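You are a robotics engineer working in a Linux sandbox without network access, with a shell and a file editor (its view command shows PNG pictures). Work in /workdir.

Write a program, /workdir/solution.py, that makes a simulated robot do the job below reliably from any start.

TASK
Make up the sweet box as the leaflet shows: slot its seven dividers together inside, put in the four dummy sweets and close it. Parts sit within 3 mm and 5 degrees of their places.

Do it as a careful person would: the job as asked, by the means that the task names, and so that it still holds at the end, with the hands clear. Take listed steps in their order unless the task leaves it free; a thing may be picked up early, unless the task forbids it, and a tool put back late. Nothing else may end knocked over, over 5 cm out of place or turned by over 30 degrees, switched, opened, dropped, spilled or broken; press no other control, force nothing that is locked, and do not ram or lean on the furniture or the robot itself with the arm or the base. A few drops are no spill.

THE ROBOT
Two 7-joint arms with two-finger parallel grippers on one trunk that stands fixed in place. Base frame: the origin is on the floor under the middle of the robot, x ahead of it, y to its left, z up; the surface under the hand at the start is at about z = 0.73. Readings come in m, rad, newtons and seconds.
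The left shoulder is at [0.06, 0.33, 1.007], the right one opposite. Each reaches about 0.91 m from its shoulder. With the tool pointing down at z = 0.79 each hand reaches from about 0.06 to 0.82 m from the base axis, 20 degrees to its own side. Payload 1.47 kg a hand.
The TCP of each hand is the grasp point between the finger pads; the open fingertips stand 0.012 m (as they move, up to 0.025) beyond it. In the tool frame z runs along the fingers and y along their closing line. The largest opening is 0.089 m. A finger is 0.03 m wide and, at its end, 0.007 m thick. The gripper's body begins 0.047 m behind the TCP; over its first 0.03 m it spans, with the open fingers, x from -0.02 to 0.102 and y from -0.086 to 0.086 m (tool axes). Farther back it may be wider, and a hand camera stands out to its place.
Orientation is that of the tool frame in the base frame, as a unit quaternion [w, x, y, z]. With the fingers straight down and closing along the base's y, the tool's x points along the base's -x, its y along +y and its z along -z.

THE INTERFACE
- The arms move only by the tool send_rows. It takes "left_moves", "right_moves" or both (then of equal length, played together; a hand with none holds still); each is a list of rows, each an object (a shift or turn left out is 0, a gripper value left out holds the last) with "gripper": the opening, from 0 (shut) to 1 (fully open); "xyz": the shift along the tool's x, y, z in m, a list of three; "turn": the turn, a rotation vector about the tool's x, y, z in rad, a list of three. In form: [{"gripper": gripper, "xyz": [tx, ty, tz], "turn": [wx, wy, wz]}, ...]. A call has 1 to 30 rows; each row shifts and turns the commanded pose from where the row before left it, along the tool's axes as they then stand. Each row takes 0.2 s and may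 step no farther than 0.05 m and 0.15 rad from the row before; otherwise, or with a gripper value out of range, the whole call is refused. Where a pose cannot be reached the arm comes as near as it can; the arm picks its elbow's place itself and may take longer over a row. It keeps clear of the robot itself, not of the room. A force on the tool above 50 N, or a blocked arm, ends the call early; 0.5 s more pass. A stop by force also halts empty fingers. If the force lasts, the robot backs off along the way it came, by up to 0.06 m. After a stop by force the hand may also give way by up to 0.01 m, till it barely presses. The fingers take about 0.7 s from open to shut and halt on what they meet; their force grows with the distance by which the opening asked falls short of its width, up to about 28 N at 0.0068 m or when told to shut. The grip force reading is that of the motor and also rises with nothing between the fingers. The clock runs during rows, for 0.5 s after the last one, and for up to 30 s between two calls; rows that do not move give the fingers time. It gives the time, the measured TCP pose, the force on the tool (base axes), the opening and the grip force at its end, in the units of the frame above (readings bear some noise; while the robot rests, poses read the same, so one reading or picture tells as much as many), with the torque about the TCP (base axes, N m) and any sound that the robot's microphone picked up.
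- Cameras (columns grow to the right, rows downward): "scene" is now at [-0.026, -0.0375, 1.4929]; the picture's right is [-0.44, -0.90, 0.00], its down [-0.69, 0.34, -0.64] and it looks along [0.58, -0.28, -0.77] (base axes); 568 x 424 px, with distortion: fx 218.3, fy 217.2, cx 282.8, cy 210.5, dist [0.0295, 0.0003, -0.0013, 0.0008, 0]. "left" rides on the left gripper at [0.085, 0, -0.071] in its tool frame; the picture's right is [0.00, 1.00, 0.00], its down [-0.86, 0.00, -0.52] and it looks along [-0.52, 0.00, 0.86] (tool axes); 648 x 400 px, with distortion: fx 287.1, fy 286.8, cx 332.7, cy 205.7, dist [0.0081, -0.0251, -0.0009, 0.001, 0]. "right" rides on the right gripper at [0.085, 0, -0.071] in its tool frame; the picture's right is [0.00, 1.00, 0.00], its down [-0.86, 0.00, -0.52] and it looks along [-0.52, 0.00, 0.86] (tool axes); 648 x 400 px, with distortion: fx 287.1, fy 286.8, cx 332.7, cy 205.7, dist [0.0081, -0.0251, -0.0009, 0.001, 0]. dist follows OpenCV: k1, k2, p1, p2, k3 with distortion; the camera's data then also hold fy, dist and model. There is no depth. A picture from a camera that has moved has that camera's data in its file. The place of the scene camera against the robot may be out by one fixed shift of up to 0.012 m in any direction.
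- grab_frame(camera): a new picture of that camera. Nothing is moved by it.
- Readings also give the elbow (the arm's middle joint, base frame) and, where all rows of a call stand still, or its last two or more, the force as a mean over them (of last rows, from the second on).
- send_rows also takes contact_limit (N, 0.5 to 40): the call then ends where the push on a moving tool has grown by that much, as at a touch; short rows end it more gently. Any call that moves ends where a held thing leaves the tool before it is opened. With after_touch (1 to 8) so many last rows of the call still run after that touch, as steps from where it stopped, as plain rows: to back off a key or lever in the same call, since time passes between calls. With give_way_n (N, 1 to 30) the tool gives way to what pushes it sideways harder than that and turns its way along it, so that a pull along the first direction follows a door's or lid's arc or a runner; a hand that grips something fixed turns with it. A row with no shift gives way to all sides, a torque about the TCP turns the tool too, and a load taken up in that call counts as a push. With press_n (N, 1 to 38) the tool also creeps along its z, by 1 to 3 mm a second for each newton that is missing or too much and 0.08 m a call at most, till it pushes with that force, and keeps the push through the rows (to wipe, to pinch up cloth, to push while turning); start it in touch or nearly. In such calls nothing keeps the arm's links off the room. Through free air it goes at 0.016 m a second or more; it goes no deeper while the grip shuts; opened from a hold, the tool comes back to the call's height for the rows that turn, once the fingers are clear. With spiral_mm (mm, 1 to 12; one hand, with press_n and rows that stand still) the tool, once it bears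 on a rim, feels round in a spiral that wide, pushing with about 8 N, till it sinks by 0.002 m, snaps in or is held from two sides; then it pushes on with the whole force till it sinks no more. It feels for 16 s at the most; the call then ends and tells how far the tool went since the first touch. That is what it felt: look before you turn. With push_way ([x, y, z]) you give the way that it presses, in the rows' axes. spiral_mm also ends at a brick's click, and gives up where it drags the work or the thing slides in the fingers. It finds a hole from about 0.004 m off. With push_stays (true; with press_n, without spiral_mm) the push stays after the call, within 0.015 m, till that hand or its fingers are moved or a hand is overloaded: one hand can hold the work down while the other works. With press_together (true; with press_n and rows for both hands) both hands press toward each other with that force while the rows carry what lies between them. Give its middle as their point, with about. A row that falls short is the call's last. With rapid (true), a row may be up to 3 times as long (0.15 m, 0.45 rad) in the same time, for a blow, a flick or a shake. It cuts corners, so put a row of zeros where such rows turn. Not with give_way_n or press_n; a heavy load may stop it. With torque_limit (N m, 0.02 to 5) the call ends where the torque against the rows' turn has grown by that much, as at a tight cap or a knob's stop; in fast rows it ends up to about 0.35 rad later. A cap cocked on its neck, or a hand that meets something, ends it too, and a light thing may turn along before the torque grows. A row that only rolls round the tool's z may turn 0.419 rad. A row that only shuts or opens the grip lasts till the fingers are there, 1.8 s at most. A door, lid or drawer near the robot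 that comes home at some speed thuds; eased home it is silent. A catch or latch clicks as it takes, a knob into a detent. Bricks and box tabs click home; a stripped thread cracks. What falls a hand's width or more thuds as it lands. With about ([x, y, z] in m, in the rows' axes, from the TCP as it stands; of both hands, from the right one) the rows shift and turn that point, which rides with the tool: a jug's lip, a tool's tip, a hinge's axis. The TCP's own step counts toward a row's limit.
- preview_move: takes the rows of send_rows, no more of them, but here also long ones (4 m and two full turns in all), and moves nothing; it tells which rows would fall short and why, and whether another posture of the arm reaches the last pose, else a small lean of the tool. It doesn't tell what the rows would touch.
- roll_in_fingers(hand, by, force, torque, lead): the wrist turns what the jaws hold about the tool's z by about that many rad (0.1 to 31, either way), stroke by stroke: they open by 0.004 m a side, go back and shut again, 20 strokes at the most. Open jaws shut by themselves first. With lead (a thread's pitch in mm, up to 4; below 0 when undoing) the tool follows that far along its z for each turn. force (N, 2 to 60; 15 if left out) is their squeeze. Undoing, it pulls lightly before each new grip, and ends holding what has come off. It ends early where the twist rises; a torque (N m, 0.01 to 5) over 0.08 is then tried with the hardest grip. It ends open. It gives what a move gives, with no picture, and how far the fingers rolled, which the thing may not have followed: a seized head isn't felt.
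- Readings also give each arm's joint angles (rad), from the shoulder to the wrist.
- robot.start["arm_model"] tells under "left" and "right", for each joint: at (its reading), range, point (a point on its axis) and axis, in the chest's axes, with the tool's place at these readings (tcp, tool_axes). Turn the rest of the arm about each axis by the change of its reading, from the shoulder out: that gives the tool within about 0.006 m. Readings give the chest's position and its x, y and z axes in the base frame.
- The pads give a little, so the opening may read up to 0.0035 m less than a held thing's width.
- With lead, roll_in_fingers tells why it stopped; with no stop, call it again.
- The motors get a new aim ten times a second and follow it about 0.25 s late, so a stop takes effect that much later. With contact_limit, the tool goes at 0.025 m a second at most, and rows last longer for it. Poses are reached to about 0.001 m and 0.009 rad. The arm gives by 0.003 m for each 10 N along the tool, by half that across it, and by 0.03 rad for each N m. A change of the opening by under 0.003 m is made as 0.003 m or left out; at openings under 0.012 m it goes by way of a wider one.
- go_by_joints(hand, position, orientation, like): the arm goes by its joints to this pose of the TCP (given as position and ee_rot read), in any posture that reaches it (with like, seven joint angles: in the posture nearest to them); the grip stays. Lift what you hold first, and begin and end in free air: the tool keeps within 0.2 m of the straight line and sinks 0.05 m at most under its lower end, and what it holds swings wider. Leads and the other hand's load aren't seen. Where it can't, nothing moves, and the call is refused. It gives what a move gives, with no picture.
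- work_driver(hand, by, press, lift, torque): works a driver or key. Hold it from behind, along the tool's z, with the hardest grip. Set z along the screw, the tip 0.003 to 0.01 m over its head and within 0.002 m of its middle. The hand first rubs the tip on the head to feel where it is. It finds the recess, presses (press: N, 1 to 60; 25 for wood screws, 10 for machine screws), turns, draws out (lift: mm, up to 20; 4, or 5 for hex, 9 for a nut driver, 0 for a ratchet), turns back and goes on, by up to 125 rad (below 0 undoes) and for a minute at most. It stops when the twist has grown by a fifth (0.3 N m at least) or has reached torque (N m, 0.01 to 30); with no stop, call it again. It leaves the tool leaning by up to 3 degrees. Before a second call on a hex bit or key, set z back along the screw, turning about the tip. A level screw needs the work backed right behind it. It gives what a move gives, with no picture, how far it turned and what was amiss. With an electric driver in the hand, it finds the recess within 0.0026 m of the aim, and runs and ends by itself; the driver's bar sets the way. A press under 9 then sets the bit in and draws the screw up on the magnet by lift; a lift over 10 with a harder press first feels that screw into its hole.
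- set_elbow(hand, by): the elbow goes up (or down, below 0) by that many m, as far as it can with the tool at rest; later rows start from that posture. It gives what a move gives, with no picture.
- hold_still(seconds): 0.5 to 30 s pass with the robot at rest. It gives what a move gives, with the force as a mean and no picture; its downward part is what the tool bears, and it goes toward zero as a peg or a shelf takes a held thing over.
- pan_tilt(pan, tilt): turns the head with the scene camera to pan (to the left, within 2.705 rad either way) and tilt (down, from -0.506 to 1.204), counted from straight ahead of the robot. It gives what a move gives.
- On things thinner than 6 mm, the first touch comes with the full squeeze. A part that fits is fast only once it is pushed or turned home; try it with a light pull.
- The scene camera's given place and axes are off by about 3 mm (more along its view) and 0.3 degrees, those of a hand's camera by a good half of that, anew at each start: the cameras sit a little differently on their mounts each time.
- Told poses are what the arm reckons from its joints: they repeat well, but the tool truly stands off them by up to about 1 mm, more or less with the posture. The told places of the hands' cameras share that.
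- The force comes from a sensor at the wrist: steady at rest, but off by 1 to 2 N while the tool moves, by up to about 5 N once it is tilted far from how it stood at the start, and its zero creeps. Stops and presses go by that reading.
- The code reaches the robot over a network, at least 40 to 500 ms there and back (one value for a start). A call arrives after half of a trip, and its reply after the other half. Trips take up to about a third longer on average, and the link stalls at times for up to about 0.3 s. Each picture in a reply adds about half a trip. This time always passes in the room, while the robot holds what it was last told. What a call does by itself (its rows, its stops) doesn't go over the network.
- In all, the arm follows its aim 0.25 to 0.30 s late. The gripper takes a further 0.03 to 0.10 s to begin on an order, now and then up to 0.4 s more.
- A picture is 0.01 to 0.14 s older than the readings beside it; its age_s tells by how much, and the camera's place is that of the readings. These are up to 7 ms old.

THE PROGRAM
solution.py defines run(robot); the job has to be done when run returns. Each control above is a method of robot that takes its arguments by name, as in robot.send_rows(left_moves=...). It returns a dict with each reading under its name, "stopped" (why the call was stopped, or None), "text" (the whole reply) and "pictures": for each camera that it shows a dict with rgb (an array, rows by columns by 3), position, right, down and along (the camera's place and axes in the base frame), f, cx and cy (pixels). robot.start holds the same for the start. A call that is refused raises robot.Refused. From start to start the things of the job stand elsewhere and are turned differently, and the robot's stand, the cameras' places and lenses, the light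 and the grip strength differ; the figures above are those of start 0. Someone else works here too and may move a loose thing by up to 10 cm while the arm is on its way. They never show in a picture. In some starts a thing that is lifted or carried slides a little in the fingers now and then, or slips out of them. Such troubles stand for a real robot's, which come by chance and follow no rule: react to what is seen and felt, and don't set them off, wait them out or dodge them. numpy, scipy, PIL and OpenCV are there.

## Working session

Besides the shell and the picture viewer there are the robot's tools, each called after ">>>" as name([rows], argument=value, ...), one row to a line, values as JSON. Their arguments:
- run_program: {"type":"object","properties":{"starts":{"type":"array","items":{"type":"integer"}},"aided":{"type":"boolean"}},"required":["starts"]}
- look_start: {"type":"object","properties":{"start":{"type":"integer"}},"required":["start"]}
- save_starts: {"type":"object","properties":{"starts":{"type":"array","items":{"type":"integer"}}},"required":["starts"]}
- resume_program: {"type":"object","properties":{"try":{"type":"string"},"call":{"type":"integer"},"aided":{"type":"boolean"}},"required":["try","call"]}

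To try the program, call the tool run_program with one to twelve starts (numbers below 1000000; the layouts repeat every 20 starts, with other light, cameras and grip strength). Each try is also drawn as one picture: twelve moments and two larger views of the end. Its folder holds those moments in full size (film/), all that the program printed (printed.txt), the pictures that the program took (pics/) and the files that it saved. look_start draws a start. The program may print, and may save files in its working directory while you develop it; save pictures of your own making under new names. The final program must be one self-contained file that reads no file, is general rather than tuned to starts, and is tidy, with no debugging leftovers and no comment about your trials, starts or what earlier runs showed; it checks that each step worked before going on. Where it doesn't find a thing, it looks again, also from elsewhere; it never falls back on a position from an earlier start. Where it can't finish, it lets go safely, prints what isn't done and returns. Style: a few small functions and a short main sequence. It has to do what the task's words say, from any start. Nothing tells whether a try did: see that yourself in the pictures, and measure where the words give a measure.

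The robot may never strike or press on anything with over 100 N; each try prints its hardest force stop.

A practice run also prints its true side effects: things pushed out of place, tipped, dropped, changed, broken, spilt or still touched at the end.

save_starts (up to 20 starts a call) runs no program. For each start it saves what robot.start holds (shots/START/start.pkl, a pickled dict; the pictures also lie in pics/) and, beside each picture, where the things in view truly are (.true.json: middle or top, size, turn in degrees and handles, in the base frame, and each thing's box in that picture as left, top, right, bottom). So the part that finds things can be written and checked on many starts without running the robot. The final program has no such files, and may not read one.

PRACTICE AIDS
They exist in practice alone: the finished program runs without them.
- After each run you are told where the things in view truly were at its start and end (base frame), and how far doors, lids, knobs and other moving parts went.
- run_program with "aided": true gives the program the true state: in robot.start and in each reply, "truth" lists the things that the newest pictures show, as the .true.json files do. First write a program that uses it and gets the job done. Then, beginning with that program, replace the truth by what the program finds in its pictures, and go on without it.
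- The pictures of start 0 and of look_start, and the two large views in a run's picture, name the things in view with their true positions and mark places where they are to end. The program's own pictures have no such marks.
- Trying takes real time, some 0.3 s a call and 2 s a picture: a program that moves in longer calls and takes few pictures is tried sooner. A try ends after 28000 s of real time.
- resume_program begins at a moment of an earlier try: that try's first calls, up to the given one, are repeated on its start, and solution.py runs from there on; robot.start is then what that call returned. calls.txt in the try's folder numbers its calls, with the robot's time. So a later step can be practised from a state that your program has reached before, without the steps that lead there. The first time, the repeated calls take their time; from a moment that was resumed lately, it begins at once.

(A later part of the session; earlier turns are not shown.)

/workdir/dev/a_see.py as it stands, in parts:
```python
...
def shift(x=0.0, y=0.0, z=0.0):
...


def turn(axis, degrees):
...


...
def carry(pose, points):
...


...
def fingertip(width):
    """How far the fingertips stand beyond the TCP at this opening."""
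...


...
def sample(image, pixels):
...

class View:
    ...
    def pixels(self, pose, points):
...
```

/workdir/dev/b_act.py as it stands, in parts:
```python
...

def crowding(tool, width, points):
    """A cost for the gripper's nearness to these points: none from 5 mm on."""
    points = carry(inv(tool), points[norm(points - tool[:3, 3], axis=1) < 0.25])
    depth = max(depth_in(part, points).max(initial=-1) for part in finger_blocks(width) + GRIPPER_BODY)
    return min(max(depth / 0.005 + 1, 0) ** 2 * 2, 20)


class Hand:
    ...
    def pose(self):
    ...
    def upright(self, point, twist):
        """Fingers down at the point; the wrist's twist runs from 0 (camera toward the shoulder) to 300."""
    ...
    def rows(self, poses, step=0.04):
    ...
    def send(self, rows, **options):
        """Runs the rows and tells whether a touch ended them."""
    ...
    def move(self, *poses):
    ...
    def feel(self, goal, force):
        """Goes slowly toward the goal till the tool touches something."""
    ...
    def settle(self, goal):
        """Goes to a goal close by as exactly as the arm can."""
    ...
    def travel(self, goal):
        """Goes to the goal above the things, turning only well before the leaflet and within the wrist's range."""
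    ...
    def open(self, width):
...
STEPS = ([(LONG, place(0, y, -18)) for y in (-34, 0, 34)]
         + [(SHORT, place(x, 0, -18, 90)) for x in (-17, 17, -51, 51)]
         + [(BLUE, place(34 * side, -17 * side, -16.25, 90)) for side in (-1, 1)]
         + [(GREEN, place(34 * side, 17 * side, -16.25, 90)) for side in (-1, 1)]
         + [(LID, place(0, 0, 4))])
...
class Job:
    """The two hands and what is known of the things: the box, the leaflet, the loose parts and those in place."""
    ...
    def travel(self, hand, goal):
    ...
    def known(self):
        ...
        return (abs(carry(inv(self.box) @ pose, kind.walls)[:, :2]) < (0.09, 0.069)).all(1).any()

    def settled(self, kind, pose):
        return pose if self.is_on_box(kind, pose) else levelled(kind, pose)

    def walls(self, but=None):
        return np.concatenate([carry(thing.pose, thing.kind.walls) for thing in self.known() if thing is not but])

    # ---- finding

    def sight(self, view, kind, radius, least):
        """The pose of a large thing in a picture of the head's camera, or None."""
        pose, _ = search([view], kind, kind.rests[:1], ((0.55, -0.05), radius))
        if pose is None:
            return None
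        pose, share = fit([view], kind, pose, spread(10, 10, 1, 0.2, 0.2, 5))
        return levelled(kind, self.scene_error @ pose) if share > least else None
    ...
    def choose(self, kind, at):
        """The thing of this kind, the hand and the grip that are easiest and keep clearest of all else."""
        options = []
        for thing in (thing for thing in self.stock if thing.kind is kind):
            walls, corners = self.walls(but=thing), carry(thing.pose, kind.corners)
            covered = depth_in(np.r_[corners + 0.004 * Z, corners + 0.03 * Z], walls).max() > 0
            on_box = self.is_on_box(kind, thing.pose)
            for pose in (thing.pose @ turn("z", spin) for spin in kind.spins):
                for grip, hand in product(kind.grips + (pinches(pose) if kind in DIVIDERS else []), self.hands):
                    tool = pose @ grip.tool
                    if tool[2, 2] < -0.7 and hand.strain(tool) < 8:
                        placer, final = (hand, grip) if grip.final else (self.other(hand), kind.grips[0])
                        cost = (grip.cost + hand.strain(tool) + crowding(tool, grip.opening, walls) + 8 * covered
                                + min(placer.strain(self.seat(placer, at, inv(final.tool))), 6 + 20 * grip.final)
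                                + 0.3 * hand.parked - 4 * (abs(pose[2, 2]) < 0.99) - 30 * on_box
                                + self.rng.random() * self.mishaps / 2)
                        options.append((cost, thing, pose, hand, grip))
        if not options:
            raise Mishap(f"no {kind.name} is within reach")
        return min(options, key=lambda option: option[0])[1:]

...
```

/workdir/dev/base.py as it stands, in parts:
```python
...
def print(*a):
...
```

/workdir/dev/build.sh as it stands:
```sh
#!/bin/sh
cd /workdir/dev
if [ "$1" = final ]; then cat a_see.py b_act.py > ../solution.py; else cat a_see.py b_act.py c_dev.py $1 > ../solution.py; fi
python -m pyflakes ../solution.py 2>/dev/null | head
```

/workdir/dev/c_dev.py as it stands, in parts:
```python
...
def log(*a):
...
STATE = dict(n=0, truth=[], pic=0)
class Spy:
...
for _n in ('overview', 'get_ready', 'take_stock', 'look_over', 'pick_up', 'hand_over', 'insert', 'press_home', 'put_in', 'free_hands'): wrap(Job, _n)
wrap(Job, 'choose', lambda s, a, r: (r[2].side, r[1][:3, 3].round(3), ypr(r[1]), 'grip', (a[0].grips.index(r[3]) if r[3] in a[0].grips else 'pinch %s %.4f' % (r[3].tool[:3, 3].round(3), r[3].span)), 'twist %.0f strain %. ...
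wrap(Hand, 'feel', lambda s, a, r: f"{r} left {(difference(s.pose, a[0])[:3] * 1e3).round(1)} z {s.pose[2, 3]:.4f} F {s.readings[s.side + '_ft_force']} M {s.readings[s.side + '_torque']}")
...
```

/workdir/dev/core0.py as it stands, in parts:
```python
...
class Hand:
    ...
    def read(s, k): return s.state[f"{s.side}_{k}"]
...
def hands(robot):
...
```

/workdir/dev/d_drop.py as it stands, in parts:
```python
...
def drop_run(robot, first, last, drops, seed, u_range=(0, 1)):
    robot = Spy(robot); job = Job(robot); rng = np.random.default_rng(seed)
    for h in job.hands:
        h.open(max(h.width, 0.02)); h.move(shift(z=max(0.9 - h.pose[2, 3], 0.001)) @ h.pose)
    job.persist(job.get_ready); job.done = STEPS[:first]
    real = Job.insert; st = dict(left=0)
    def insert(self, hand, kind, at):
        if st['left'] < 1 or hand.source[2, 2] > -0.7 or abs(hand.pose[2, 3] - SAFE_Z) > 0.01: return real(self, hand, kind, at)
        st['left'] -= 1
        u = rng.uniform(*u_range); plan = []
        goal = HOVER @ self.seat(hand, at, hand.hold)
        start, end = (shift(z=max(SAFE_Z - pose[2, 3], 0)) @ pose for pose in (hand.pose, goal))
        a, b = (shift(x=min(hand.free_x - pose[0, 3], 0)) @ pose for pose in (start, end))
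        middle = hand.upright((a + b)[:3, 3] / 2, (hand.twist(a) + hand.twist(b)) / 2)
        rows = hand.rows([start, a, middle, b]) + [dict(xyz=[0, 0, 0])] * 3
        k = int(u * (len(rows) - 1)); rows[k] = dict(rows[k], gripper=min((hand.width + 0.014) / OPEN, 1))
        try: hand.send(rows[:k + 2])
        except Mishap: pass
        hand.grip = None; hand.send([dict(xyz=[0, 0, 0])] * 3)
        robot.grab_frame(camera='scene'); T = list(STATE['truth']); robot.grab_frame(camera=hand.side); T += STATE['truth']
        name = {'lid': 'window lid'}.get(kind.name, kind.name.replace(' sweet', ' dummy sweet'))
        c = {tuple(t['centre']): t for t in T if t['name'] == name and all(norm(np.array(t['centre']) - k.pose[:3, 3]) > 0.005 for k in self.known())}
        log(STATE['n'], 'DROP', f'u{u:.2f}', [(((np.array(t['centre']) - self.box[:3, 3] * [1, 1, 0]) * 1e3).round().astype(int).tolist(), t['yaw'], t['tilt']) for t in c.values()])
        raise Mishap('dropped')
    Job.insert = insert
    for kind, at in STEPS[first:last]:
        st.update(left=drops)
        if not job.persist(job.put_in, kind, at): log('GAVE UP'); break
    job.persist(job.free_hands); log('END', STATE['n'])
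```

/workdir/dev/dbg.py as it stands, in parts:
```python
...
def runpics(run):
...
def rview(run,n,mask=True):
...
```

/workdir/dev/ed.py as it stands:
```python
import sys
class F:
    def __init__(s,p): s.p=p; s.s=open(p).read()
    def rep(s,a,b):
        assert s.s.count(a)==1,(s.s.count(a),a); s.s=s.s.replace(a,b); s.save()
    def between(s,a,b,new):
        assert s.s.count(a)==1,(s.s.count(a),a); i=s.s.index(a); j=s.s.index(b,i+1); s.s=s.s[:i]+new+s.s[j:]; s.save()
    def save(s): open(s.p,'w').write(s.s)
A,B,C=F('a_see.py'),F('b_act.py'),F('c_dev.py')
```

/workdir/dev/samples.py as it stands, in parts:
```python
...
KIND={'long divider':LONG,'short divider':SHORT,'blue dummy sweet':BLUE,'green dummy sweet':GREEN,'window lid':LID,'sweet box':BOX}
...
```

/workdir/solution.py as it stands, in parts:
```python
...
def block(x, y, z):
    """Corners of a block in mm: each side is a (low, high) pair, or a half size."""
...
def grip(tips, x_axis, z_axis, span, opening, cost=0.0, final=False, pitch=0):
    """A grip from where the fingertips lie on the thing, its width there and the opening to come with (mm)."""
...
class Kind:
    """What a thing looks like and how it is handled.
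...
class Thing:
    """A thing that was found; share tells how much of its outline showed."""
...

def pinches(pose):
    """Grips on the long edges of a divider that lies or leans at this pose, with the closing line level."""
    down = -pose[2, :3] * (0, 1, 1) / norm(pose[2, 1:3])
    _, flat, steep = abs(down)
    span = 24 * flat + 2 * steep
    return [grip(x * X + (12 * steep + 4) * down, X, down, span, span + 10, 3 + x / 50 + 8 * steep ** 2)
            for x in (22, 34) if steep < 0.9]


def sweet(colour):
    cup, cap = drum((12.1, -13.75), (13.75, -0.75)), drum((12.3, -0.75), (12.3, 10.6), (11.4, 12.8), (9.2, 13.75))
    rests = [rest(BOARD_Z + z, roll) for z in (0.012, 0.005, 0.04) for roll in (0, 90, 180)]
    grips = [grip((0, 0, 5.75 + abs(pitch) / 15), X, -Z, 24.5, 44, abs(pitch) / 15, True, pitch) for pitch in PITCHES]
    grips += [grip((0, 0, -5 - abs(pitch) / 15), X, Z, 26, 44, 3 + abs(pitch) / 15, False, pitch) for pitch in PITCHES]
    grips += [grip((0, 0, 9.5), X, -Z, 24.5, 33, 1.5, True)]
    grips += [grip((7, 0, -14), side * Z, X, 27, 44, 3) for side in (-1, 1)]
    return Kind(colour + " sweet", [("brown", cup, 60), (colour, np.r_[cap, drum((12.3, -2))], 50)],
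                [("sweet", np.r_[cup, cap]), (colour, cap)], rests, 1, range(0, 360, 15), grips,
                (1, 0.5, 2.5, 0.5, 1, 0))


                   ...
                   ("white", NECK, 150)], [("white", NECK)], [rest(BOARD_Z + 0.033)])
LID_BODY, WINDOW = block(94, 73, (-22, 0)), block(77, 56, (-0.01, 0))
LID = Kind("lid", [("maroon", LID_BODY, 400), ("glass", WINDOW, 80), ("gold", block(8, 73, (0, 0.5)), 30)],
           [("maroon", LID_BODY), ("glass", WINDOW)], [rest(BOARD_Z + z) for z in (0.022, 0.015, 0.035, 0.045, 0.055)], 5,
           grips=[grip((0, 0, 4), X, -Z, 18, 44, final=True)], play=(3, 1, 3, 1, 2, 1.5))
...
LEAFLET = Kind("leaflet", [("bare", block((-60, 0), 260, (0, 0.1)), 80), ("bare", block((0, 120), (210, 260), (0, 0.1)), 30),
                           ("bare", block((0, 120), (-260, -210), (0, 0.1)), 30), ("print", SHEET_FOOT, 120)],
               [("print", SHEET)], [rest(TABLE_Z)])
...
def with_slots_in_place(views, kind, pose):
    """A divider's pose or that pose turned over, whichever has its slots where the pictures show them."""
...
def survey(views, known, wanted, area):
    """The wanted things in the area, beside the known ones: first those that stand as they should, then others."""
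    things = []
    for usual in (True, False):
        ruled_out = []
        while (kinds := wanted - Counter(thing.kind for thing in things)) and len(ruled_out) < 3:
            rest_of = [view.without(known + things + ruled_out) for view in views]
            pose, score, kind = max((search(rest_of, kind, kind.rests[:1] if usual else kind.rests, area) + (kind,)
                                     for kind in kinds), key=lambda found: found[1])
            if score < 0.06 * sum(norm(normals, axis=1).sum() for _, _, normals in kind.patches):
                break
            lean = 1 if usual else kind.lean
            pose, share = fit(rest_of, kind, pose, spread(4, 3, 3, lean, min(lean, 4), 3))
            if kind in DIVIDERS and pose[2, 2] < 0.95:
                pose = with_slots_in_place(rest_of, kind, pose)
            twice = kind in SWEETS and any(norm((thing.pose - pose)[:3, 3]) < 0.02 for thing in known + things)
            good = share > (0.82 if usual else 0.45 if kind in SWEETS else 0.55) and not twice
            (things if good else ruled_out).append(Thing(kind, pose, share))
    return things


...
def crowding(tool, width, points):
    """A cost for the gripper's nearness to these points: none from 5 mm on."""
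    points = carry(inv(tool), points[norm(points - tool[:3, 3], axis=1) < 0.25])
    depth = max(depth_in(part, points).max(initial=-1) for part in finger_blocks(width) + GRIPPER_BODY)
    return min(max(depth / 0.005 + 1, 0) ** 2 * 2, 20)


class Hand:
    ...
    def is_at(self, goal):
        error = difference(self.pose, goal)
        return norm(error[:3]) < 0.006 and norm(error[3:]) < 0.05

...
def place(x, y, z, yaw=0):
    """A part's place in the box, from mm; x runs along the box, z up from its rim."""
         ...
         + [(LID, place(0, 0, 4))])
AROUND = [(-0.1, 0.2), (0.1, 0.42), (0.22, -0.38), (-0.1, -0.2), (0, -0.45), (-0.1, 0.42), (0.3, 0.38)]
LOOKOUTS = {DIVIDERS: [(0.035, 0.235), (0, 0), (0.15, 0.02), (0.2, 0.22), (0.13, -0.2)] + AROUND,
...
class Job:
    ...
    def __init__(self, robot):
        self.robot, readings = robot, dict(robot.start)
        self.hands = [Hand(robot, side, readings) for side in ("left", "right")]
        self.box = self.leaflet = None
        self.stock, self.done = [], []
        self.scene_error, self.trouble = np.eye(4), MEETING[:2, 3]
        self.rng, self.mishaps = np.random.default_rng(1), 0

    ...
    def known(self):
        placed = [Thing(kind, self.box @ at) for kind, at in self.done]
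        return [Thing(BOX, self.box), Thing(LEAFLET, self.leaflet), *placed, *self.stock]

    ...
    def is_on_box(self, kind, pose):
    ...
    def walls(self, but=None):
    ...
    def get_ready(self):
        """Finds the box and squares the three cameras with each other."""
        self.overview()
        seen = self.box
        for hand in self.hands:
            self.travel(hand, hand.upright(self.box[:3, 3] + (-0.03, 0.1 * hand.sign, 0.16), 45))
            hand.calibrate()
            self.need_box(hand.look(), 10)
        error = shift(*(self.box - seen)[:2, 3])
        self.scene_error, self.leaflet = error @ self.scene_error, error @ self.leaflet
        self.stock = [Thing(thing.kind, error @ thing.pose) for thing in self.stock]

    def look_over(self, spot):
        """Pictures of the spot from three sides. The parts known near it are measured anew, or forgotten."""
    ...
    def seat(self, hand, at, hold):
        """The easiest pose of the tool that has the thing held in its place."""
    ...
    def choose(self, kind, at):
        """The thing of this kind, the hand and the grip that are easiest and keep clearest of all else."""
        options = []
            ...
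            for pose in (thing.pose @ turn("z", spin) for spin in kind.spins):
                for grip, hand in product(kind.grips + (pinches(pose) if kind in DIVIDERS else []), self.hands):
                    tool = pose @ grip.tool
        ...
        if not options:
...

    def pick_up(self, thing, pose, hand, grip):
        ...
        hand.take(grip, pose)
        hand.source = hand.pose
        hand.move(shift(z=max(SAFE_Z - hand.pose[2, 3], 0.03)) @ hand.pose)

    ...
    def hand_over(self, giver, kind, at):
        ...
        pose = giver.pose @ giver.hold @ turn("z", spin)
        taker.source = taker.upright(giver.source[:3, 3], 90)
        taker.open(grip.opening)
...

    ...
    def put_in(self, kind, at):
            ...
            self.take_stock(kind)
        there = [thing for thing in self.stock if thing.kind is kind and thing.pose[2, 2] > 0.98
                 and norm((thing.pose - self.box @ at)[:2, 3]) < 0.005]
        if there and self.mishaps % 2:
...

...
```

View /workdir/view/m.png

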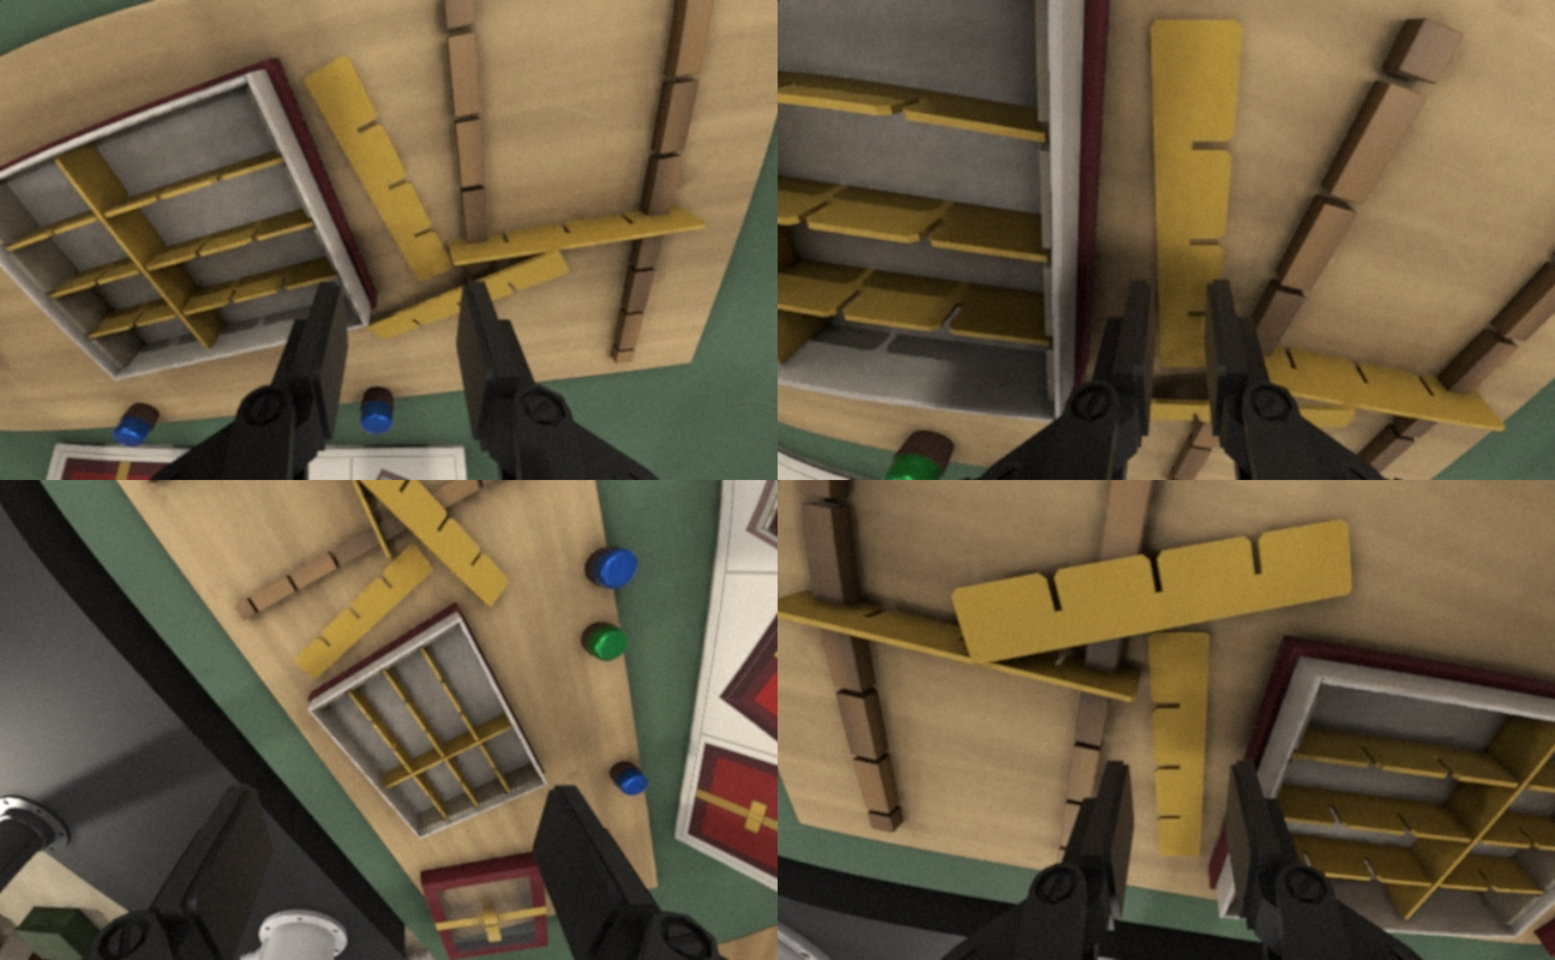

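```bash
cd /workdir/dev; cat > d.py <<'E'
def tr(robot, hand, f):
    robot.grab_frame(camera=hand.side)
    return [t for t in STATE['truth'] if f(t)][0]
def state(h): return f"z {h.pose[2,3]:.4f} w {h.width:.4f} gf {h.readings[h.side+'_grip_force']} F {h.readings[h.side+'_ft_force']}"
def run(robot):
    robot = Spy(robot); job = Job(robot); h = job.hands[1]; h.gains = 1; job.hands[0].gains = 1; h.free_x = 0.55
    h.open(0.012); h.travel(h.upright(np.array([0.37, 0.04, 0.85]), 60))
    f = lambda t: t['name'] == 'short divider' and t['tilt'] > 60 and t['centre'][0] < .39
    def aim(x):
        t = tr(robot, h, f); P = shift(*t['centre']) @ turn('z', t['yaw'] % 180 - 180 * (t['yaw'] % 180 > 90))
        return t, min((P @ shift(x, 0, -0.003) @ turn('z', s) @ turn('y', 180) @ shift(z=-fingertip(0.024)) for s in (0, 180)), key=h.strain)
    t, g = aim(0); h.move(shift(z=0.03) @ g); h.feel(g, 4); print('on top', state(h))
    goal = shift(0.325, 0.044, h.pose[2, 3]) @ turn('z', -14) @ shift(*-h.pose[:3, 3]) @ h.pose
    h.send([{'xyz': [0, 0, 0]}] * 3 + h.rows([goal], 0.004), press_n=3); print('dragged', state(h)); h.send([{'xyz': [0, 0, -0.04]}])
    for name, x, press, to in (('plain', 0, 0, 18), ('to22', 0, 0, 22.5), ('press8', 0, 8, 18), ('press8', 0, 8, 22.5), ('plain', .017, 0, 18), ('edge', -.05, 0, 18)):
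        t, g = aim(x)
        h.open(0.032); h.move(shift(z=0.04) @ g); h.settle(shift(z=0.012) @ g)
        h.feel(g, 4); print(name, x, to, t['centre'], t['yaw'], 'touch', state(h)); z = h.pose[2, 3]
        if press: h.send([{'xyz': [0, 0, 0]}] * 5 + [{'gripper': to / 88.8}] + [{'xyz': [0, 0, 0]}] * 3, press_n=press)
        else: h.send([{'gripper': to / 88.8}])
        print('    shut', state(h))
        h.send([{'xyz': [0, 0, -0.015]}]); t = tr(robot, h, f)
        print('    lifted', state(h), t['centre'], t['tilt'])
        h.send([{'xyz': [0, 0, h.pose[2, 3] - z - 0.003]}]); h.open(0.032); h.send([{'xyz': [0, 0, -0.04]}])
E
./build.sh d.py
```

```text
(no output)
```

>>> resume_program(try="021_start10", call=569, aided=true)

```text
start 10: the program ran to its end; ended at 876 s after 107 calls; force stops 0; side effects: none; picture: runs/024_start10/film.png
truly, at the start (base frame, m): long divider middle [0.328, 0.13, 0.751], turned -90.0 degrees; long divider middle [0.436, 0.13, 0.751], turned -90.0 degrees; long divider middle [0.508, 0.13, 0.751], turned -90.0 degrees; short divider middle [0.292, 0.13, 0.751], turned -90.0 degrees; short divider middle [0.364, 0.13, 0.751], turned -90.0 degrees; short divider middle [0.4, 0.13, 0.751], turned -90.0 degrees; short divider middle [0.472, 0.13, 0.751], turned -90.0 degrees; green dummy sweet middle [0.654, 0.126, 0.744], turned -179.0 degrees; blue dummy sweet middle [0.525, -0.218, 0.753], turned 85.0 degrees; green dummy sweet middle [0.525, -0.063, 0.753], turned -112.0 degrees; blue dummy sweet middle [0.538, -0.01, 0.753], turned 116.0 degrees; window lid middle [0.326, -0.379, 0.758], turned 79.0 degrees; sweet box middle [0.365, -0.105, 0.755], turned -90.0 degrees; divider board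 middle [0.4, -0.105, 0.739], turned -90.0 degrees; sweet box leaflet middle [0.7, -0.168, 0.863], turned -99.0 degrees
truly, at the end (base frame, m): long divider middle [0.335, -0.092, 0.754], turned -84.0 degrees; long divider middle [0.369, -0.088, 0.754], turned -84.0 degrees; long divider middle [0.403, -0.085, 0.754], turned -84.0 degrees; short divider middle [0.37, -0.105, 0.754], turned -174.0 degrees; short divider middle [0.334, 0.054, 0.74], turned -174.0 degrees; short divider middle [0.399, 0.141, 0.751], turned -89.0 degrees; short divider middle [0.436, 0.065, 0.748], turned -67.0 degrees; green dummy sweet middle [0.654, 0.126, 0.744], turned -179.0 degrees; blue dummy sweet middle [0.524, -0.218, 0.753], turned 85.0 degrees; window lid middle [0.326, -0.379, 0.758], turned 79.0 degrees; sweet box middle [0.368, -0.088, 0.755], turned -84.0 degrees; divider board middle [0.399, -0.105, 0.739], turned -90.0 degrees
on top z 0.7658 w 0.0120 gf 0.1 F [-0.1, -0.9, 0.7]
dragged z 0.7655 w 0.0120 gf 0.1 F [0.6, -0.7, 2.6]
plain 0 18 [0.337, 0.042, 0.74] -169.0 touch z 0.7636 w 0.0320 gf 0.0 F [0.1, -0.9, 0.5]
    shut z 0.7657 w 0.0176 gf 0.0 F [-0.1, -1.3, 4.1]
    lifted z 0.7780 w 0.0176 gf 0.1 F [0.0, -0.8, -0.3] [0.337, 0.046, 0.74] 90
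to22 0 22.5 [0.337, 0.046, 0.74] -169.0 touch z 0.7646 w 0.0316 gf 0.2 F [0.1, -1.2, 0.6]
    shut z 0.7651 w 0.0228 gf 0.3 F [-0.4, -0.4, 1.4]
    lifted z 0.7791 w 0.0228 gf 0.1 F [-0.2, -0.8, 0.1] [0.336, 0.047, 0.74] 90
press8 0 18 [0.336, 0.047, 0.74] -169.0 touch z 0.7644 w 0.0316 gf 0.0 F [0.0, -1.1, 0.4]
    shut z 0.7652 w 0.0188 gf 0.0 F [-0.7, -0.6, 7.6]
    lifted z 0.7758 w 0.0184 gf 0.0 F [0.0, -0.8, -0.1] [0.335, 0.053, 0.74] 90
press8 0 22.5 [0.335, 0.053, 0.74] -172.0 touch z 0.7724 w 0.0324 gf 0.0 F [-0.5, -1.5, 1.3]
    shut z 0.7726 w 0.0224 gf 1.1 F [-3.2, 0.6, 9.4]
    lifted z 0.7816 w 0.0220 gf 0.0 F [0.0, -0.9, -0.3] [0.335, 0.053, 0.74] 90
plain 0.017 18 [0.335, 0.053, 0.74] -172.0 touch z 0.7725 w 0.0320 gf 0.1 F [0.0, -1.1, 0.7]
    shut z 0.7724 w 0.0180 gf 0.0 F [0.0, -0.9, 0.0]
    lifted z 0.7877 w 0.0180 gf 0.0 F [0.1, -0.6, 0.2] [0.335, 0.053, 0.74] 90
edge -0.05 18 [0.335, 0.053, 0.74] -172.0 touch z 0.7643 w 0.0320 gf 0.0 F [0.0, -1.1, 0.7]
    shut z 0.7653 w 0.0180 gf 0.7 F [0.7, 0.1, 2.5]
    lifted z 0.7788 w 0.0180 gf 0.2 F [-0.1, -1.0, -0.2] [0.334, 0.054, 0.74] 90
```

```bash
cd /workdir/dev; grep -h "take 0.02[0-9]" ../runs/02[01]*/log.txt ../runs/019*/log.txt | awk '{printf "%s/%s ", $3,$4}'; cat > d.py <<'E'
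def tr(robot, hand, f):
    robot.grab_frame(camera=hand.side)
    return [t for t in STATE['truth'] if f(t)][0]
def state(h): return f"z {h.pose[2,3]:.4f} w {h.width:.4f} gf {h.readings[h.side+'_grip_force']} F {h.readings[h.side+'_ft_force']}"
def run(robot):
    robot = Spy(robot); job = Job(robot); h = job.hands[1]; h.gains = 1; job.hands[0].gains = 1; h.free_x = 0.55
    h.open(0.012); h.travel(h.upright(np.array([0.37, 0.04, 0.85]), 60))
    f = lambda t: t['name'] == 'short divider' and t['tilt'] > 60 and t['centre'][0] < .39
    def aim(x, pitch=0, roll=0):
        t = tr(robot, h, f); P = shift(*t['centre']) @ turn('z', t['yaw'] % 180 - 180 * (t['yaw'] % 180 > 90))
        return t, P @ shift(x, 0, -0.003 + .015 * np.sin(np.radians(abs(pitch)))) @ turn('x', roll) @ turn('y', 180 + pitch) @ shift(z=-fingertip(0.024))
    def drag(to):
        t, g = aim(0); h.open(0.012); h.move(shift(z=0.03) @ g); h.feel(g, 4)
        goal = shift(*to, h.pose[2, 3]) @ turn('y', 180)
        h.send([{'xyz': [0, 0, 0]}] * 5 + h.rows([goal], 0.004), press_n=6); h.send([{'xyz': [0, 0, -0.04]}]); print('dragged to', to, aim(0)[0]['centre'])
    drag((0.33, 0.04))
    for name, x, pitch, roll, press in (('pitch', -.01, 20, 0, 0), ('pitch', -.01, -20, 0, 6), ('roll', 0, 0, -2, 6), ('roll', 0, 0, -3.5, 6)):
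        t, g = aim(x, pitch, roll)
        if t['centre'][1] > .045: drag((0.33, 0.04)); t, g = aim(x, pitch, roll)
        h.open(0.032); h.move(shift(z=0.04) @ g); h.settle(shift(z=0.012) @ g)
        h.feel(g, 4); print(name, pitch, roll, t['centre'], t['yaw'], 'touch', state(h)); z = h.pose[2, 3]
        if press: h.send([{'xyz': [0, 0, 0]}] * 5 + [{'gripper': 18 / 88.8}] + [{'xyz': [0, 0, 0]}] * 3, press_n=press)
        else: h.send([{'gripper': 18 / 88.8}])
        print('    shut', state(h))
        h.send([{'xyz': [0, 0, -0.015]}]); t = tr(robot, h, f)
        print('    lifted', state(h), t['centre'], t['tilt'])
        h.send([{'xyz': [0, 0, h.pose[2, 3] - z - 0.003]}]); h.open(0.032); h.send([{'xyz': [0, 0, -0.04]}])
    drag((0.285, 0.04)); t, g = aim(-.05); g = shift(z=-.002) @ g
    h.open(0.032); h.move(shift(z=0.04) @ g); h.feel(g, 4); print('edge', state(h)); h.send([{'gripper': 18 / 88.8}]); print('    shut', state(h))
    h.send([{'xyz': [0, 0, -0.04]}]); t = tr(robot, h, f); print('    lifted', state(h), t['centre'], t['tilt'])
E
./build.sh d.py
```

```text
0.0264/18.3 0.024/17.9 0.024/16.7 0.024/15.9 0.024/16.2 0.024/16.4 0.0239/16.3 0.0239/15.7 0.0239/16.1 0.0239/16.4 0.024/16.5 0.024/16.1 0.0239/16.0 
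```

>>> resume_program(try="021_start10", call=569, aided=true)

```text
start 10: the program crashed; ended at 828 s after 50 calls; force stops 0; side effects: sw short1 is still touched; picture: runs/025_start10/film.png
truly, at the start (base frame, m): long divider middle [0.328, 0.13, 0.751], turned -90.0 degrees; long divider middle [0.436, 0.13, 0.751], turned -90.0 degrees; long divider middle [0.508, 0.13, 0.751], turned -90.0 degrees; short divider middle [0.292, 0.13, 0.751], turned -90.0 degrees; short divider middle [0.364, 0.13, 0.751], turned -90.0 degrees; short divider middle [0.4, 0.13, 0.751], turned -90.0 degrees; short divider middle [0.472, 0.13, 0.751], turned -90.0 degrees; green dummy sweet middle [0.654, 0.126, 0.744], turned -179.0 degrees; blue dummy sweet middle [0.525, -0.218, 0.753], turned 85.0 degrees; green dummy sweet middle [0.525, -0.063, 0.753], turned -112.0 degrees; blue dummy sweet middle [0.538, -0.01, 0.753], turned 116.0 degrees; window lid middle [0.326, -0.379, 0.758], turned 79.0 degrees; sweet box middle [0.365, -0.105, 0.755], turned -90.0 degrees; divider board middle [0.4, -0.105, 0.739], turned -90.0 degrees; sweet box leaflet middle [0.7, -0.168, 0.863], turned -99.0 degrees
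truly, at the end (base frame, m): long divider middle [0.335, -0.092, 0.754], turned -84.0 degrees; long divider middle [0.369, -0.088, 0.754], turned -84.0 degrees; long divider middle [0.403, -0.085, 0.754], turned -84.0 degrees; short divider middle [0.37, -0.105, 0.754], turned -174.0 degrees; short divider middle [0.339, 0.047, 0.74], turned -167.0 degrees; short divider middle [0.398, 0.145, 0.751], turned -90.0 degrees; short divider middle [0.436, 0.065, 0.748], turned -67.0 degrees; green dummy sweet middle [0.654, 0.126, 0.744], turned -179.0 degrees; window lid middle [0.326, -0.379, 0.758], turned 79.0 degrees; sweet box middle [0.368, -0.088, 0.755], turned -84.0 degrees; divider board middle [0.399, -0.105, 0.739], turned -90.0 degrees; sweet box leaflet middle [0.7, -0.168, 0.863], turned -99.0 degrees
dragged to (0.33, 0.04) [0.341, 0.04, 0.74]
pitch 20 0 [0.341, 0.04, 0.74] -166.0 touch z 0.7670 w 0.0320 gf 0.1 F [0.1, -0.9, 0.4]
    shut z 0.7674 w 0.0240 gf 17.7 F [0.6, 0.5, 2.1]
    lifted z 0.7804 w 0.0240 gf 17.2 F [0.3, -0.8, -0.3] [0.345, 0.041, 0.753] 90
pitch -20 0 [0.342, 0.04, 0.74] -167.0 touch z 0.7669 w 0.0316 gf 0.0 F [-0.4, -1.1, 0.8]
    shut z 0.7673 w 0.0240 gf 16.9 F [-0.8, -2.5, 5.2]
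    lifted z 0.7789 w 0.0240 gf 16.2 F [-0.6, -0.7, 0.3] [0.337, 0.04, 0.752] 90
roll 0 -2 [0.34, 0.04, 0.74] -167.0 touch z 0.7642 w 0.0324 gf 0.0 F [0.0, -1.4, 0.7]
Traceback (most recent call last):
  File "solution.py", line 1093, in run
    if press: h.send([{'xyz': [0, 0, 0]}] * 5 + [{'gripper': 18 / 88.8}] + [{'xyz': [0, 0, 0]}] * 3, press_n=press)
              ~~~~~~^^^^^^^^^^^^^^^^^^^^^^^^^^^^^^^^^^^^^^^^^^^^^^^^^^^^^^^^^^^^^^^^^^^^^^^^^^^^^^^^^^^^^^^^^^^^^^^
  File "solution.py", line 547, in send
    raise Mishap(reply["stopped"])
<run_path>.Mishap: stopped in row 7 (right hand): the held thing left the tool; the commanded pose is now the measured one
```

```bash
cd /workdir/dev; awk '($1>=227 && $1<=300)||($1>=366 && $1<=425)||($1>=494 && $1<=560)' ../runs/021_start4/log.txt | grep -v "overview\|look_over\|jump\|take_stock\|free_hands\|put_in\|pick_up [lr][ei][fg]\|sight\|measure_box\|q0.[0-5]" | cut -c1-200; ls ../runs/021_start4/p02[2-9]*.pkl ../runs/021_start4/p03[89]*.pkl | xargs -n1 basename | tr '\n' ' '
```

```text
240    fit survey short divider q0.84 [ 0.3713 -0.0675  0.7695] [ 6.3 -2.3 87.4] d [ 6.  16.1  1.3] [13.4 -0.2  5.5] err [-0.7 -0.5  0.5] T yaw -173.0 tilt 90
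240   choose ('right', array([ 0.371, -0.068,  0.77 ]), array([-173.7,    2.3,   92.6]), 'grip', 'pinch [ 0.022  0.02  -0.001] 0.0241', 'twist 37 strain 0.02')
245    fit pick_up short divider q0.63 [ 0.3706 -0.067   0.7709] [-173.3    2.9   92.5] d [0.6 1.4 0.5] [-0.2  0.4 -0.6] err [-1.4  0.   1.9] T yaw -173.0 tilt 90
247   feel False left [ 0.4  0.4 -0.3] z 0.7899 F [-0.6, 0.2, 1.0] M [-0.03, -0.1, -0.02]
249   take 0.0239 16.3 F [-0.5, 0.0, 0.5]
250 hand_over right short divider
252    fit measure_hold short divider q0.80 [ 0.3712 -0.0681  0.8242] [-172.8    3.7   90.8] d [-0.8 -1.3  0. ] [-1.6  0.4 -0.4] err [-0.8 -0.1  0.2] T yaw -173.0 tilt 90
265    fit measure_hold short divider q0.95 [0.4395 0.06   0.8801] [159.1   0.5  45. ] d [ 0.3  0.1 -0.2] [-0.5 -0.1 -0.1] err [-0.5  0.   0.1] T yaw 159.0 tilt 135
275   feel False left [ 0.5 -0.4 -0.7] z 0.9002 F [0.0, 0.4, -0.3] M [-0.08, 0.01, 0.01]
285   take 0.0021 23.3 F [-0.1, 0.3, -0.2]
290 insert left short divider
294    fit measure_hold short divider q0.67 [ 0.3629 -0.0718  0.7905] [-179.6    0.     0.1] d [ 1.1 -0.2 -0. ] [ 0.  0. -0.] err [-0.1  0.2  0.5] T yaw 0.0 tilt 179
300   feel True left [ 0.3  0.1 14.7] z 0.7943 F [0.1, 0.5, 0.2] M [-0.06, 0.01, 0.0]
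372   feel True left [ 0.6 -0.3 14.3] z 0.7941 F [0.1, 0.7, 0.2] M [-0.1, 0.02, 0.0]
373 MISHAP in insert the short divider does not go into its place
384   feel True left [ 0.2 -0.3 15.6] z 0.8060 F [0.4, -0.1, 1.2] M [-0.13, 0.05, 0.0]
403    fit survey short divider q0.99 [ 0.3667 -0.0573  0.7781] [35.8  1.8  3.6] d [12.7  2.3  4.7] [-2.9 -1.2  0.2] err [-0.3 -0.3  0.1] T yaw 36.0 tilt 176
403   choose ('left', array([ 0.367, -0.057,  0.778]), array([-144.2,   -1.8,   -3.6]), 'grip', 0, 'twist 86 strain 0.04')
411    fit pick_up short divider q0.83 [ 0.3665 -0.0567  0.7776] [-144.4   -2.    -4.1] d [-0.2 -0.5 -0.5] [-0.6 -0.2 -0.2] err [-0.5  0.3 -0.4] T yaw 36.0 tilt 176
413   feel False left [ 0.2 -0.5 -0.8] z 0.8052 F [0.1, 0.7, 0.0] M [-0.11, 0.02, 0.02]
415   take 0.0021 23.4 F [0.2, 0.7, 0.0]
416 insert left short divider
420    fit measure_hold short divider q0.71 [ 0.3573 -0.0705  0.791 ] [179.   -0.2   0.3] d [ 0.5 -0.2 -0. ] [ 0.   0.  -0.1] err [-0.7  0.5  0. ] T yaw -1.0 tilt 179
424   feel True left [-0.6  0.4 23.9] z 0.8029 F [0.3, 0.4, 0.0] M [-0.07, 0.03, 0.0]
494 MISHAP in insert the short divider does not go into its place
503   feel False left [-0.3 -0.3 -0.4] z 0.8049 F [0.0, 0.2, 0.0] M [-0.02, 0.0, 0.0]
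521    fit survey short divider q0.94 [ 0.3725 -0.0669  0.7675] [-138.9    4.9   95.6] d [11.3  8.7  1.9] [-12.1  -0.9   3.8] err [ 0.5 -0.9 -2.5] T yaw 40.0 tilt 92
521   choose ('right', array([ 0.372, -0.067,  0.767]), array([ 41.1,  -4.9, -95.6]), 'grip', 'pinch [ 0.022 -0.02  -0.002] 0.0241', 'twist 179 strain 0.64')
528   feel False left [-0.2 -0.1 -0.8] z 0.7902 F [-0.6, -0.4, 0.0] M [0.05, -0.08, -0.02]
530   take 0.0239 15.7 F [-0.5, -0.3, 0.4]
531 hand_over right short divider
533    fit measure_hold short divider q0.85 [ 0.3718 -0.0659  0.8259] [ 40.4  -1.9 -93.5] d [ 0.  -1.5  0.1] [ 1.9 -0.1  2.8] err [-0.2  0.1  0.9] T yaw 40.0 tilt 94
539    fit measure_hold short divider q0.69 [0.4401 0.0604 0.8798] [ 22.    2.1 -47.8] d [-0.   0.4 -0.4] [-1.2  0.1 -0.1] err [-0.9 -0.6 -0.2] T yaw 22.0 tilt 47
545   feel False left [0.3 0.3 0. ] z 0.8999 F [-0.1, 0.1, 0.0] M [-0.01, -0.02, 0.02]
551   take 0.0021 23.1 F [-0.1, 0.0, 0.2]
556 insert left short divider
560    fit measure_hold short divider q0.67 [ 0.3535 -0.071   0.79  ] [178.8   0.1  -0.2] d [-0.4  0.1  0. ] [ 0. -0. -0.] err [0.5 0.  0. ] T yaw -1.0 tilt 0
p0220.pkl p0221.pkl p0227.pkl p0232.pkl p0236.pkl p0240.pkl p0245.pkl p0252.pkl p0265.pkl p0294.pkl p0390.pkl p0395.pkl p0399.pkl 
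```

```bash
cd /workdir/dev; cat > t19.py <<'E'
from samples import *
def marks(views,kind,P):
    lines = kind.slots[:, None] + np.linspace(-0.005, 0.005, 11)[:, None] * X
    return sum(np.ptp(sample(v.rgb, at), axis=1).sum(1) @ sample(v.seen, at).min(1) for v in views for at in [v.pixels(P, lines)])
def marks2(views,kind,P):
    lines = kind.slots[:, None] + np.linspace(-0.004, 0.004, 9)[:, None] * X
    out=[]
    for v in views:
        at=v.pixels(P,lines); c=sample(v.rgb,at); w=sample(v.seen,at).min(1)
        out.append(np.median(norm(c[:,2:-2]-c[:,:1],axis=2).max(1)[:,None],axis=1)*0+np.minimum(norm(c[:,2:-2]-c[:,:1],axis=2),norm(c[:,2:-2]-c[:,-1:],axis=2)).max(1)*w)
    return np.sum(out)
res={}
for r in sorted(glob.glob('/workdir/runs/02[1]*')+glob.glob('/workdir/runs/019*')):
    run=r.split('/')[-1]; _,ns=runpics(run); prev=''
    for l in open(r+'/log.txt'):
        m=re.match(r'(\d+)\s+fit (survey|measure_hold) (\w+ divider) q([\d.]+) \[(.*?)\] \[(.*?)\].*tilt (\d+)',l)
        if m and float(m[4])>(.8 if m[2]=='survey' else .5) and (m[2]=='survey' or 'hand_over' in prev):
            n=int(m[1]); kind=KIND[m[3]]; P=shift(*map(float,m[5].split())); P[:3,:3]=Rotation.from_euler('ZYX',list(map(float,m[6].split())),degrees=True).as_matrix()
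            V=[rview(run,k)[0] for k in [k for k in ns if k<=n][-3 if m[2]=='survey' else -1:]]
            a=[f(V,kind,P)/(f(V,kind,P@turn('x',180))+1e-9) for f in (marks,marks2)]
            res.setdefault((m[2],'up' if abs(P[2,2])>.9 else 'flat',kind.name[0]),[]).append(a)
        prev=l
for k,a in res.items():
    a=np.array(a); 
    if k[1]=='flat': a=np.maximum(a,1/a)
    print(k,len(a)); print('   ',np.sort(a[:,0])[:12].round(2)); print('   ',np.sort(a[:,1])[:12].round(2))
E
python t19.py
```

```text
('survey', 'up', 'l') 71
    [0.64 1.1  1.11 1.25 1.39 1.67 1.7  1.78 1.85 1.91 1.92 2.  ]
    [0.79 1.03 1.16 1.78 2.03 2.07 2.08 2.27 2.59 2.6  2.64 2.99]
('survey', 'up', 's') 131
    [0.11 0.22 0.22 0.23 0.26 0.26 0.3  0.52 0.54 0.56 0.75 0.77]
    [0.12 0.16 0.23 0.23 0.35 0.37 0.37 0.4  0.5  0.64 0.69 0.75]
('measure_hold', 'flat', 'l') 6
    [2.42 3.59 5.9  6.49 7.89 8.59]
    [ 4.59  6.4  14.14 14.87 19.9  20.88]
('survey', 'flat', 'l') 14
    [ 5.29  6.44  6.97  7.56  7.61  9.78 10.   11.27 11.97 12.63 13.89 13.96]
    [13.33 13.34 14.42 14.94 17.44 20.69 21.22 24.82 24.83 26.51 31.05 35.1 ]
('survey', 'flat', 's') 18
    [ 5.61  6.38  6.42  7.06  7.46  7.68  9.3  11.86 15.82 16.7  21.98 22.02]
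    [13.8  15.39 16.51 18.82 19.93 20.91 22.51 24.84 31.89 35.68 45.03 53.12]
('measure_hold', 'flat', 's') 7
    [2.3  2.87 4.   4.26 4.77 6.72 9.47]
    [ 2.19  4.35  5.19  7.85  8.59  9.66 14.22]
```

```bash
cd /workdir/dev; python - <<'E'
from ed import *
A.rep("pose = with_slots_in_place(rest_of, kind, pose)","pose = with_slots_in_place(views, kind, pose)")
A.between('def pinches(pose):','def sweet(colour):','''def pinches(kind, pose):
    """Grips on the long edges of a divider that lies or leans at this pose, with the closing line level.

    The tool leans, so that the fingertips' corners get hold of a divider on the bare board too.
    """
    down = -pose[2, :3] * (0, 1, 1) / norm(pose[2, 1:3])
    _, flat, steep = abs(down)
    span = 24 * flat + 2 * steep
    return [grip(x * X + 12 * steep * down, X, down, span, span + 9, 3 + x / 40 + 8 * steep ** 2, pitch=pitch)
            for x in np.arange(24, 1000 * kind.corners.max() - 8, 8) for pitch in (-20, 20) if steep < 0.9]


''')
A.rep('''LID_BODY, WINDOW =''','''RAIL = Kind("rail", [], [("brown", block(5, 125, (0, 9)))])
LID_BODY, WINDOW =''')
B.rep("(pinches(pose) if","(pinches(kind, pose) if")
B.rep("min(max(depth / 0.005 + 1, 0) ** 2 * 2, 20)","min(max(depth / 0.005 + 1, 0) ** 2 * 4, 25)")
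B.rep('''AROUND = [''','''RAILS, ASIDE = [place(x, -35, -33) for x in (185, 285)], place(137, 0, -20, 90)
AROUND = [''')
B.rep("        self.stock, self.done = [], []\n","        self.rails, self.stock, self.done = [], [], []\n")
B.rep("Thing(LEAFLET, self.leaflet), *placed, *self.stock]","Thing(LEAFLET, self.leaflet), *self.rails, *placed, *self.stock]")
B.rep('''        self.stock = [Thing(thing.kind, error @ thing.pose) for thing in self.stock]
''','''        self.stock = [Thing(thing.kind, error @ thing.pose) for thing in self.stock]
        self.rails = [Thing(RAIL, self.box @ at) for at in RAILS]
''')
B.rep('''        hand.source = hand.pose
''','''        from_box = grip.final and thing.kind is not LID and self.is_on_box(thing.kind, pose)
        hand.source = self.seat(hand, ASIDE, hand.hold) if from_box else hand.pose
''')
B.rep("taker.source = taker.upright(giver.source[:3, 3], 90)","taker.source = self.seat(taker, ASIDE, inv(grip.tool))")
B.rep("thing.pose[2, 2] > 0.98\n","thing.pose[2, 2] > 0.995\n")
B.rep("return norm(error[:3]) < 0.006 and","return norm(error[:3]) < 0.007 and")
C.rep("'pinch %s %.4f' % (r[3].tool[:3, 3].round(3), r[3].span)","'pinch %s %.4f' % (r[3].tool[:3, 3].round(3), r[3].span)), 'crowd %.1f' % crowding(r[1] @ r[3].tool, r[3].opening, s.walls(but=r[0])")
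E
grep -n "wrap(Job, 'choose'" c_dev.py | cut -c1-420; echo "def run(robot): drop_run(robot, 0, 7, 1, int(abs(robot.start['left_position'][0]) * 1e4))" > d1.py; cat d_drop.py d1.py > d.py; ./build.sh d.py; python -c "import ast;ast.parse(open('../solution.py').read())"
```

```text
62:wrap(Job, 'choose', lambda s, a, r: (r[2].side, r[1][:3, 3].round(3), ypr(r[1]), 'grip', (a[0].grips.index(r[3]) if r[3] in a[0].grips else 'pinch %s %.4f' % (r[3].tool[:3, 3].round(3), r[3].span)), 'crowd %.1f' % crowding(r[1] @ r[3].tool, r[3].opening, s.walls(but=r[0])), 'twist %.0f strain %.2f' % (r[2].twist(r[1] @ r[3].tool), r[2].strain(r[1] @ r[3].tool))))
```

```bash
cd /workdir/dev; python - <<'E'
from ed import *
B.between('''    def walls(self, but=None):''','''    # ---- finding''','')
B.rep('''def crowding(tool, width, points):''','''def walls_of(things, but):
    return np.concatenate([np.empty((0, 3))] + [carry(thing.pose, thing.kind.walls) for thing in things if thing is not but])


def crowding(tool, width, points):''')
B.rep("walls, corners = self.walls(but=thing), carry","walls, corners = walls_of(self.known(), thing), carry")
B.rep("corners + 0.03 * Z], walls).max() > 0","corners + 0.03 * Z], walls_of(self.stock, thing)).max(initial=0) > 0")
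C.rep("s.walls(but=r[0])","walls_of(s.known(), r[0])")
D=F('d_drop.py')
D.rep("job.done = STEPS[:first]\n","""job.done = STEPS[:first]
    robot.grab_frame(camera='scene')
    for t in STATE['truth']:
        if t['name'] == 'divider board': job.rails = [Thing(RAIL, shift(t['centre'][0] - .035, t['centre'][1], .772) @ turn('z', 90) @ at) for at in RAILS]
""")
E
echo "def run(robot): drop_run(robot, 2, 3, 0, 0)" > d1.py; cat d_drop.py d1.py > d.py; ./build.sh d.py
```

```text
(no output)
```

>>> resume_program(try="021_start10", call=204, aided=true)

```text
start 10: the program ran to its end; ended at 416 s after 110 calls; force stops 0; side effects: none; picture: runs/026_start10/film.png
truly, at the start (base frame, m): long divider middle [0.328, 0.13, 0.751], turned -90.0 degrees; long divider middle [0.436, 0.13, 0.751], turned -90.0 degrees; long divider middle [0.508, 0.13, 0.751], turned -90.0 degrees; short divider middle [0.292, 0.13, 0.751], turned -90.0 degrees; short divider middle [0.364, 0.13, 0.751], turned -90.0 degrees; short divider middle [0.4, 0.13, 0.751], turned -90.0 degrees; short divider middle [0.472, 0.13, 0.751], turned -90.0 degrees; green dummy sweet middle [0.654, 0.126, 0.744], turned -179.0 degrees; blue dummy sweet middle [0.525, -0.218, 0.753], turned 85.0 degrees; green dummy sweet middle [0.525, -0.063, 0.753], turned -112.0 degrees; blue dummy sweet middle [0.538, -0.01, 0.753], turned 116.0 degrees; window lid middle [0.326, -0.379, 0.758], turned 79.0 degrees; sweet box middle [0.365, -0.105, 0.755], turned -90.0 degrees; divider board middle [0.4, -0.105, 0.739], turned -90.0 degrees; sweet box leaflet middle [0.7, -0.168, 0.863], turned -99.0 degrees
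truly, at the end (base frame, m): long divider middle [0.332, -0.105, 0.754], turned -90.0 degrees; long divider middle [0.365, -0.105, 0.754], turned -90.0 degrees; long divider middle [0.4, -0.105, 0.754], turned -90.0 degrees; short divider middle [0.292, 0.13, 0.751], turned -90.0 degrees; short divider middle [0.364, 0.13, 0.751], turned -90.0 degrees; short divider middle [0.4, 0.13, 0.751], turned -90.0 degrees; short divider middle [0.472, 0.13, 0.751], turned -90.0 degrees; green dummy sweet middle [0.654, 0.126, 0.744], turned -179.0 degrees; blue dummy sweet middle [0.525, -0.218, 0.753], turned 85.0 degrees; green dummy sweet middle [0.525, -0.063, 0.753], turned -112.0 degrees; blue dummy sweet middle [0.538, -0.01, 0.753], turned 116.0 degrees; window lid middle [0.326, -0.379, 0.758], turned 79.0 degrees; sweet box middle [0.365, -0.105, 0.755], turned -90.0 degrees; divider board middle [0.4, -0.105, 0.739], turned -90.0 degrees
```

```bash
cd /workdir/dev; python summ.py 026; grep "choose\|take \|feel" ../runs/026*/log.txt | cut -c1-220; echo "def run(robot): drop_run(robot, 4, 7, 0, 0)" > d1.py; cat d_drop.py d1.py > d.py; ./build.sh d.py
```

```text
026_start10  | L:RH -1 p-1 END 110
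38   choose ('right', array([ 0.319, -0.036,  0.767]), array([ 88.3, -16.2, -88.7]), 'grip', 'pinch [ 0.041 -0.023  0.001] 0.0240', 'crowd 0.1', 'twist 145 strain 0.27')
48   feel False left [ 1.1 -0.6  0.3] z 0.8015 F [0.0, -0.4, 0.2] M [0.06, 0.0, -0.01]
50   take 0.024 17.8 F [0.0, -0.4, 0.2]
72   feel False left [ 0.9  0.8 -0.1] z 0.8990 F [0.6, 0.2, 0.1] M [0.01, 0.0, -0.03]
80   take 0.002 21.9 F [1.0, 1.4, 0.0]
95   feel True left [0.3 0.5 1.6] z 0.7790 F [-0.2, 0.5, 0.4] M [-0.09, -0.03, -0.02]
100   feel True left [-0.7 -0.5  2.7] z 0.7900 F [-0.2, 0.5, 0.3] M [-0.08, -0.04, -0.02]
```

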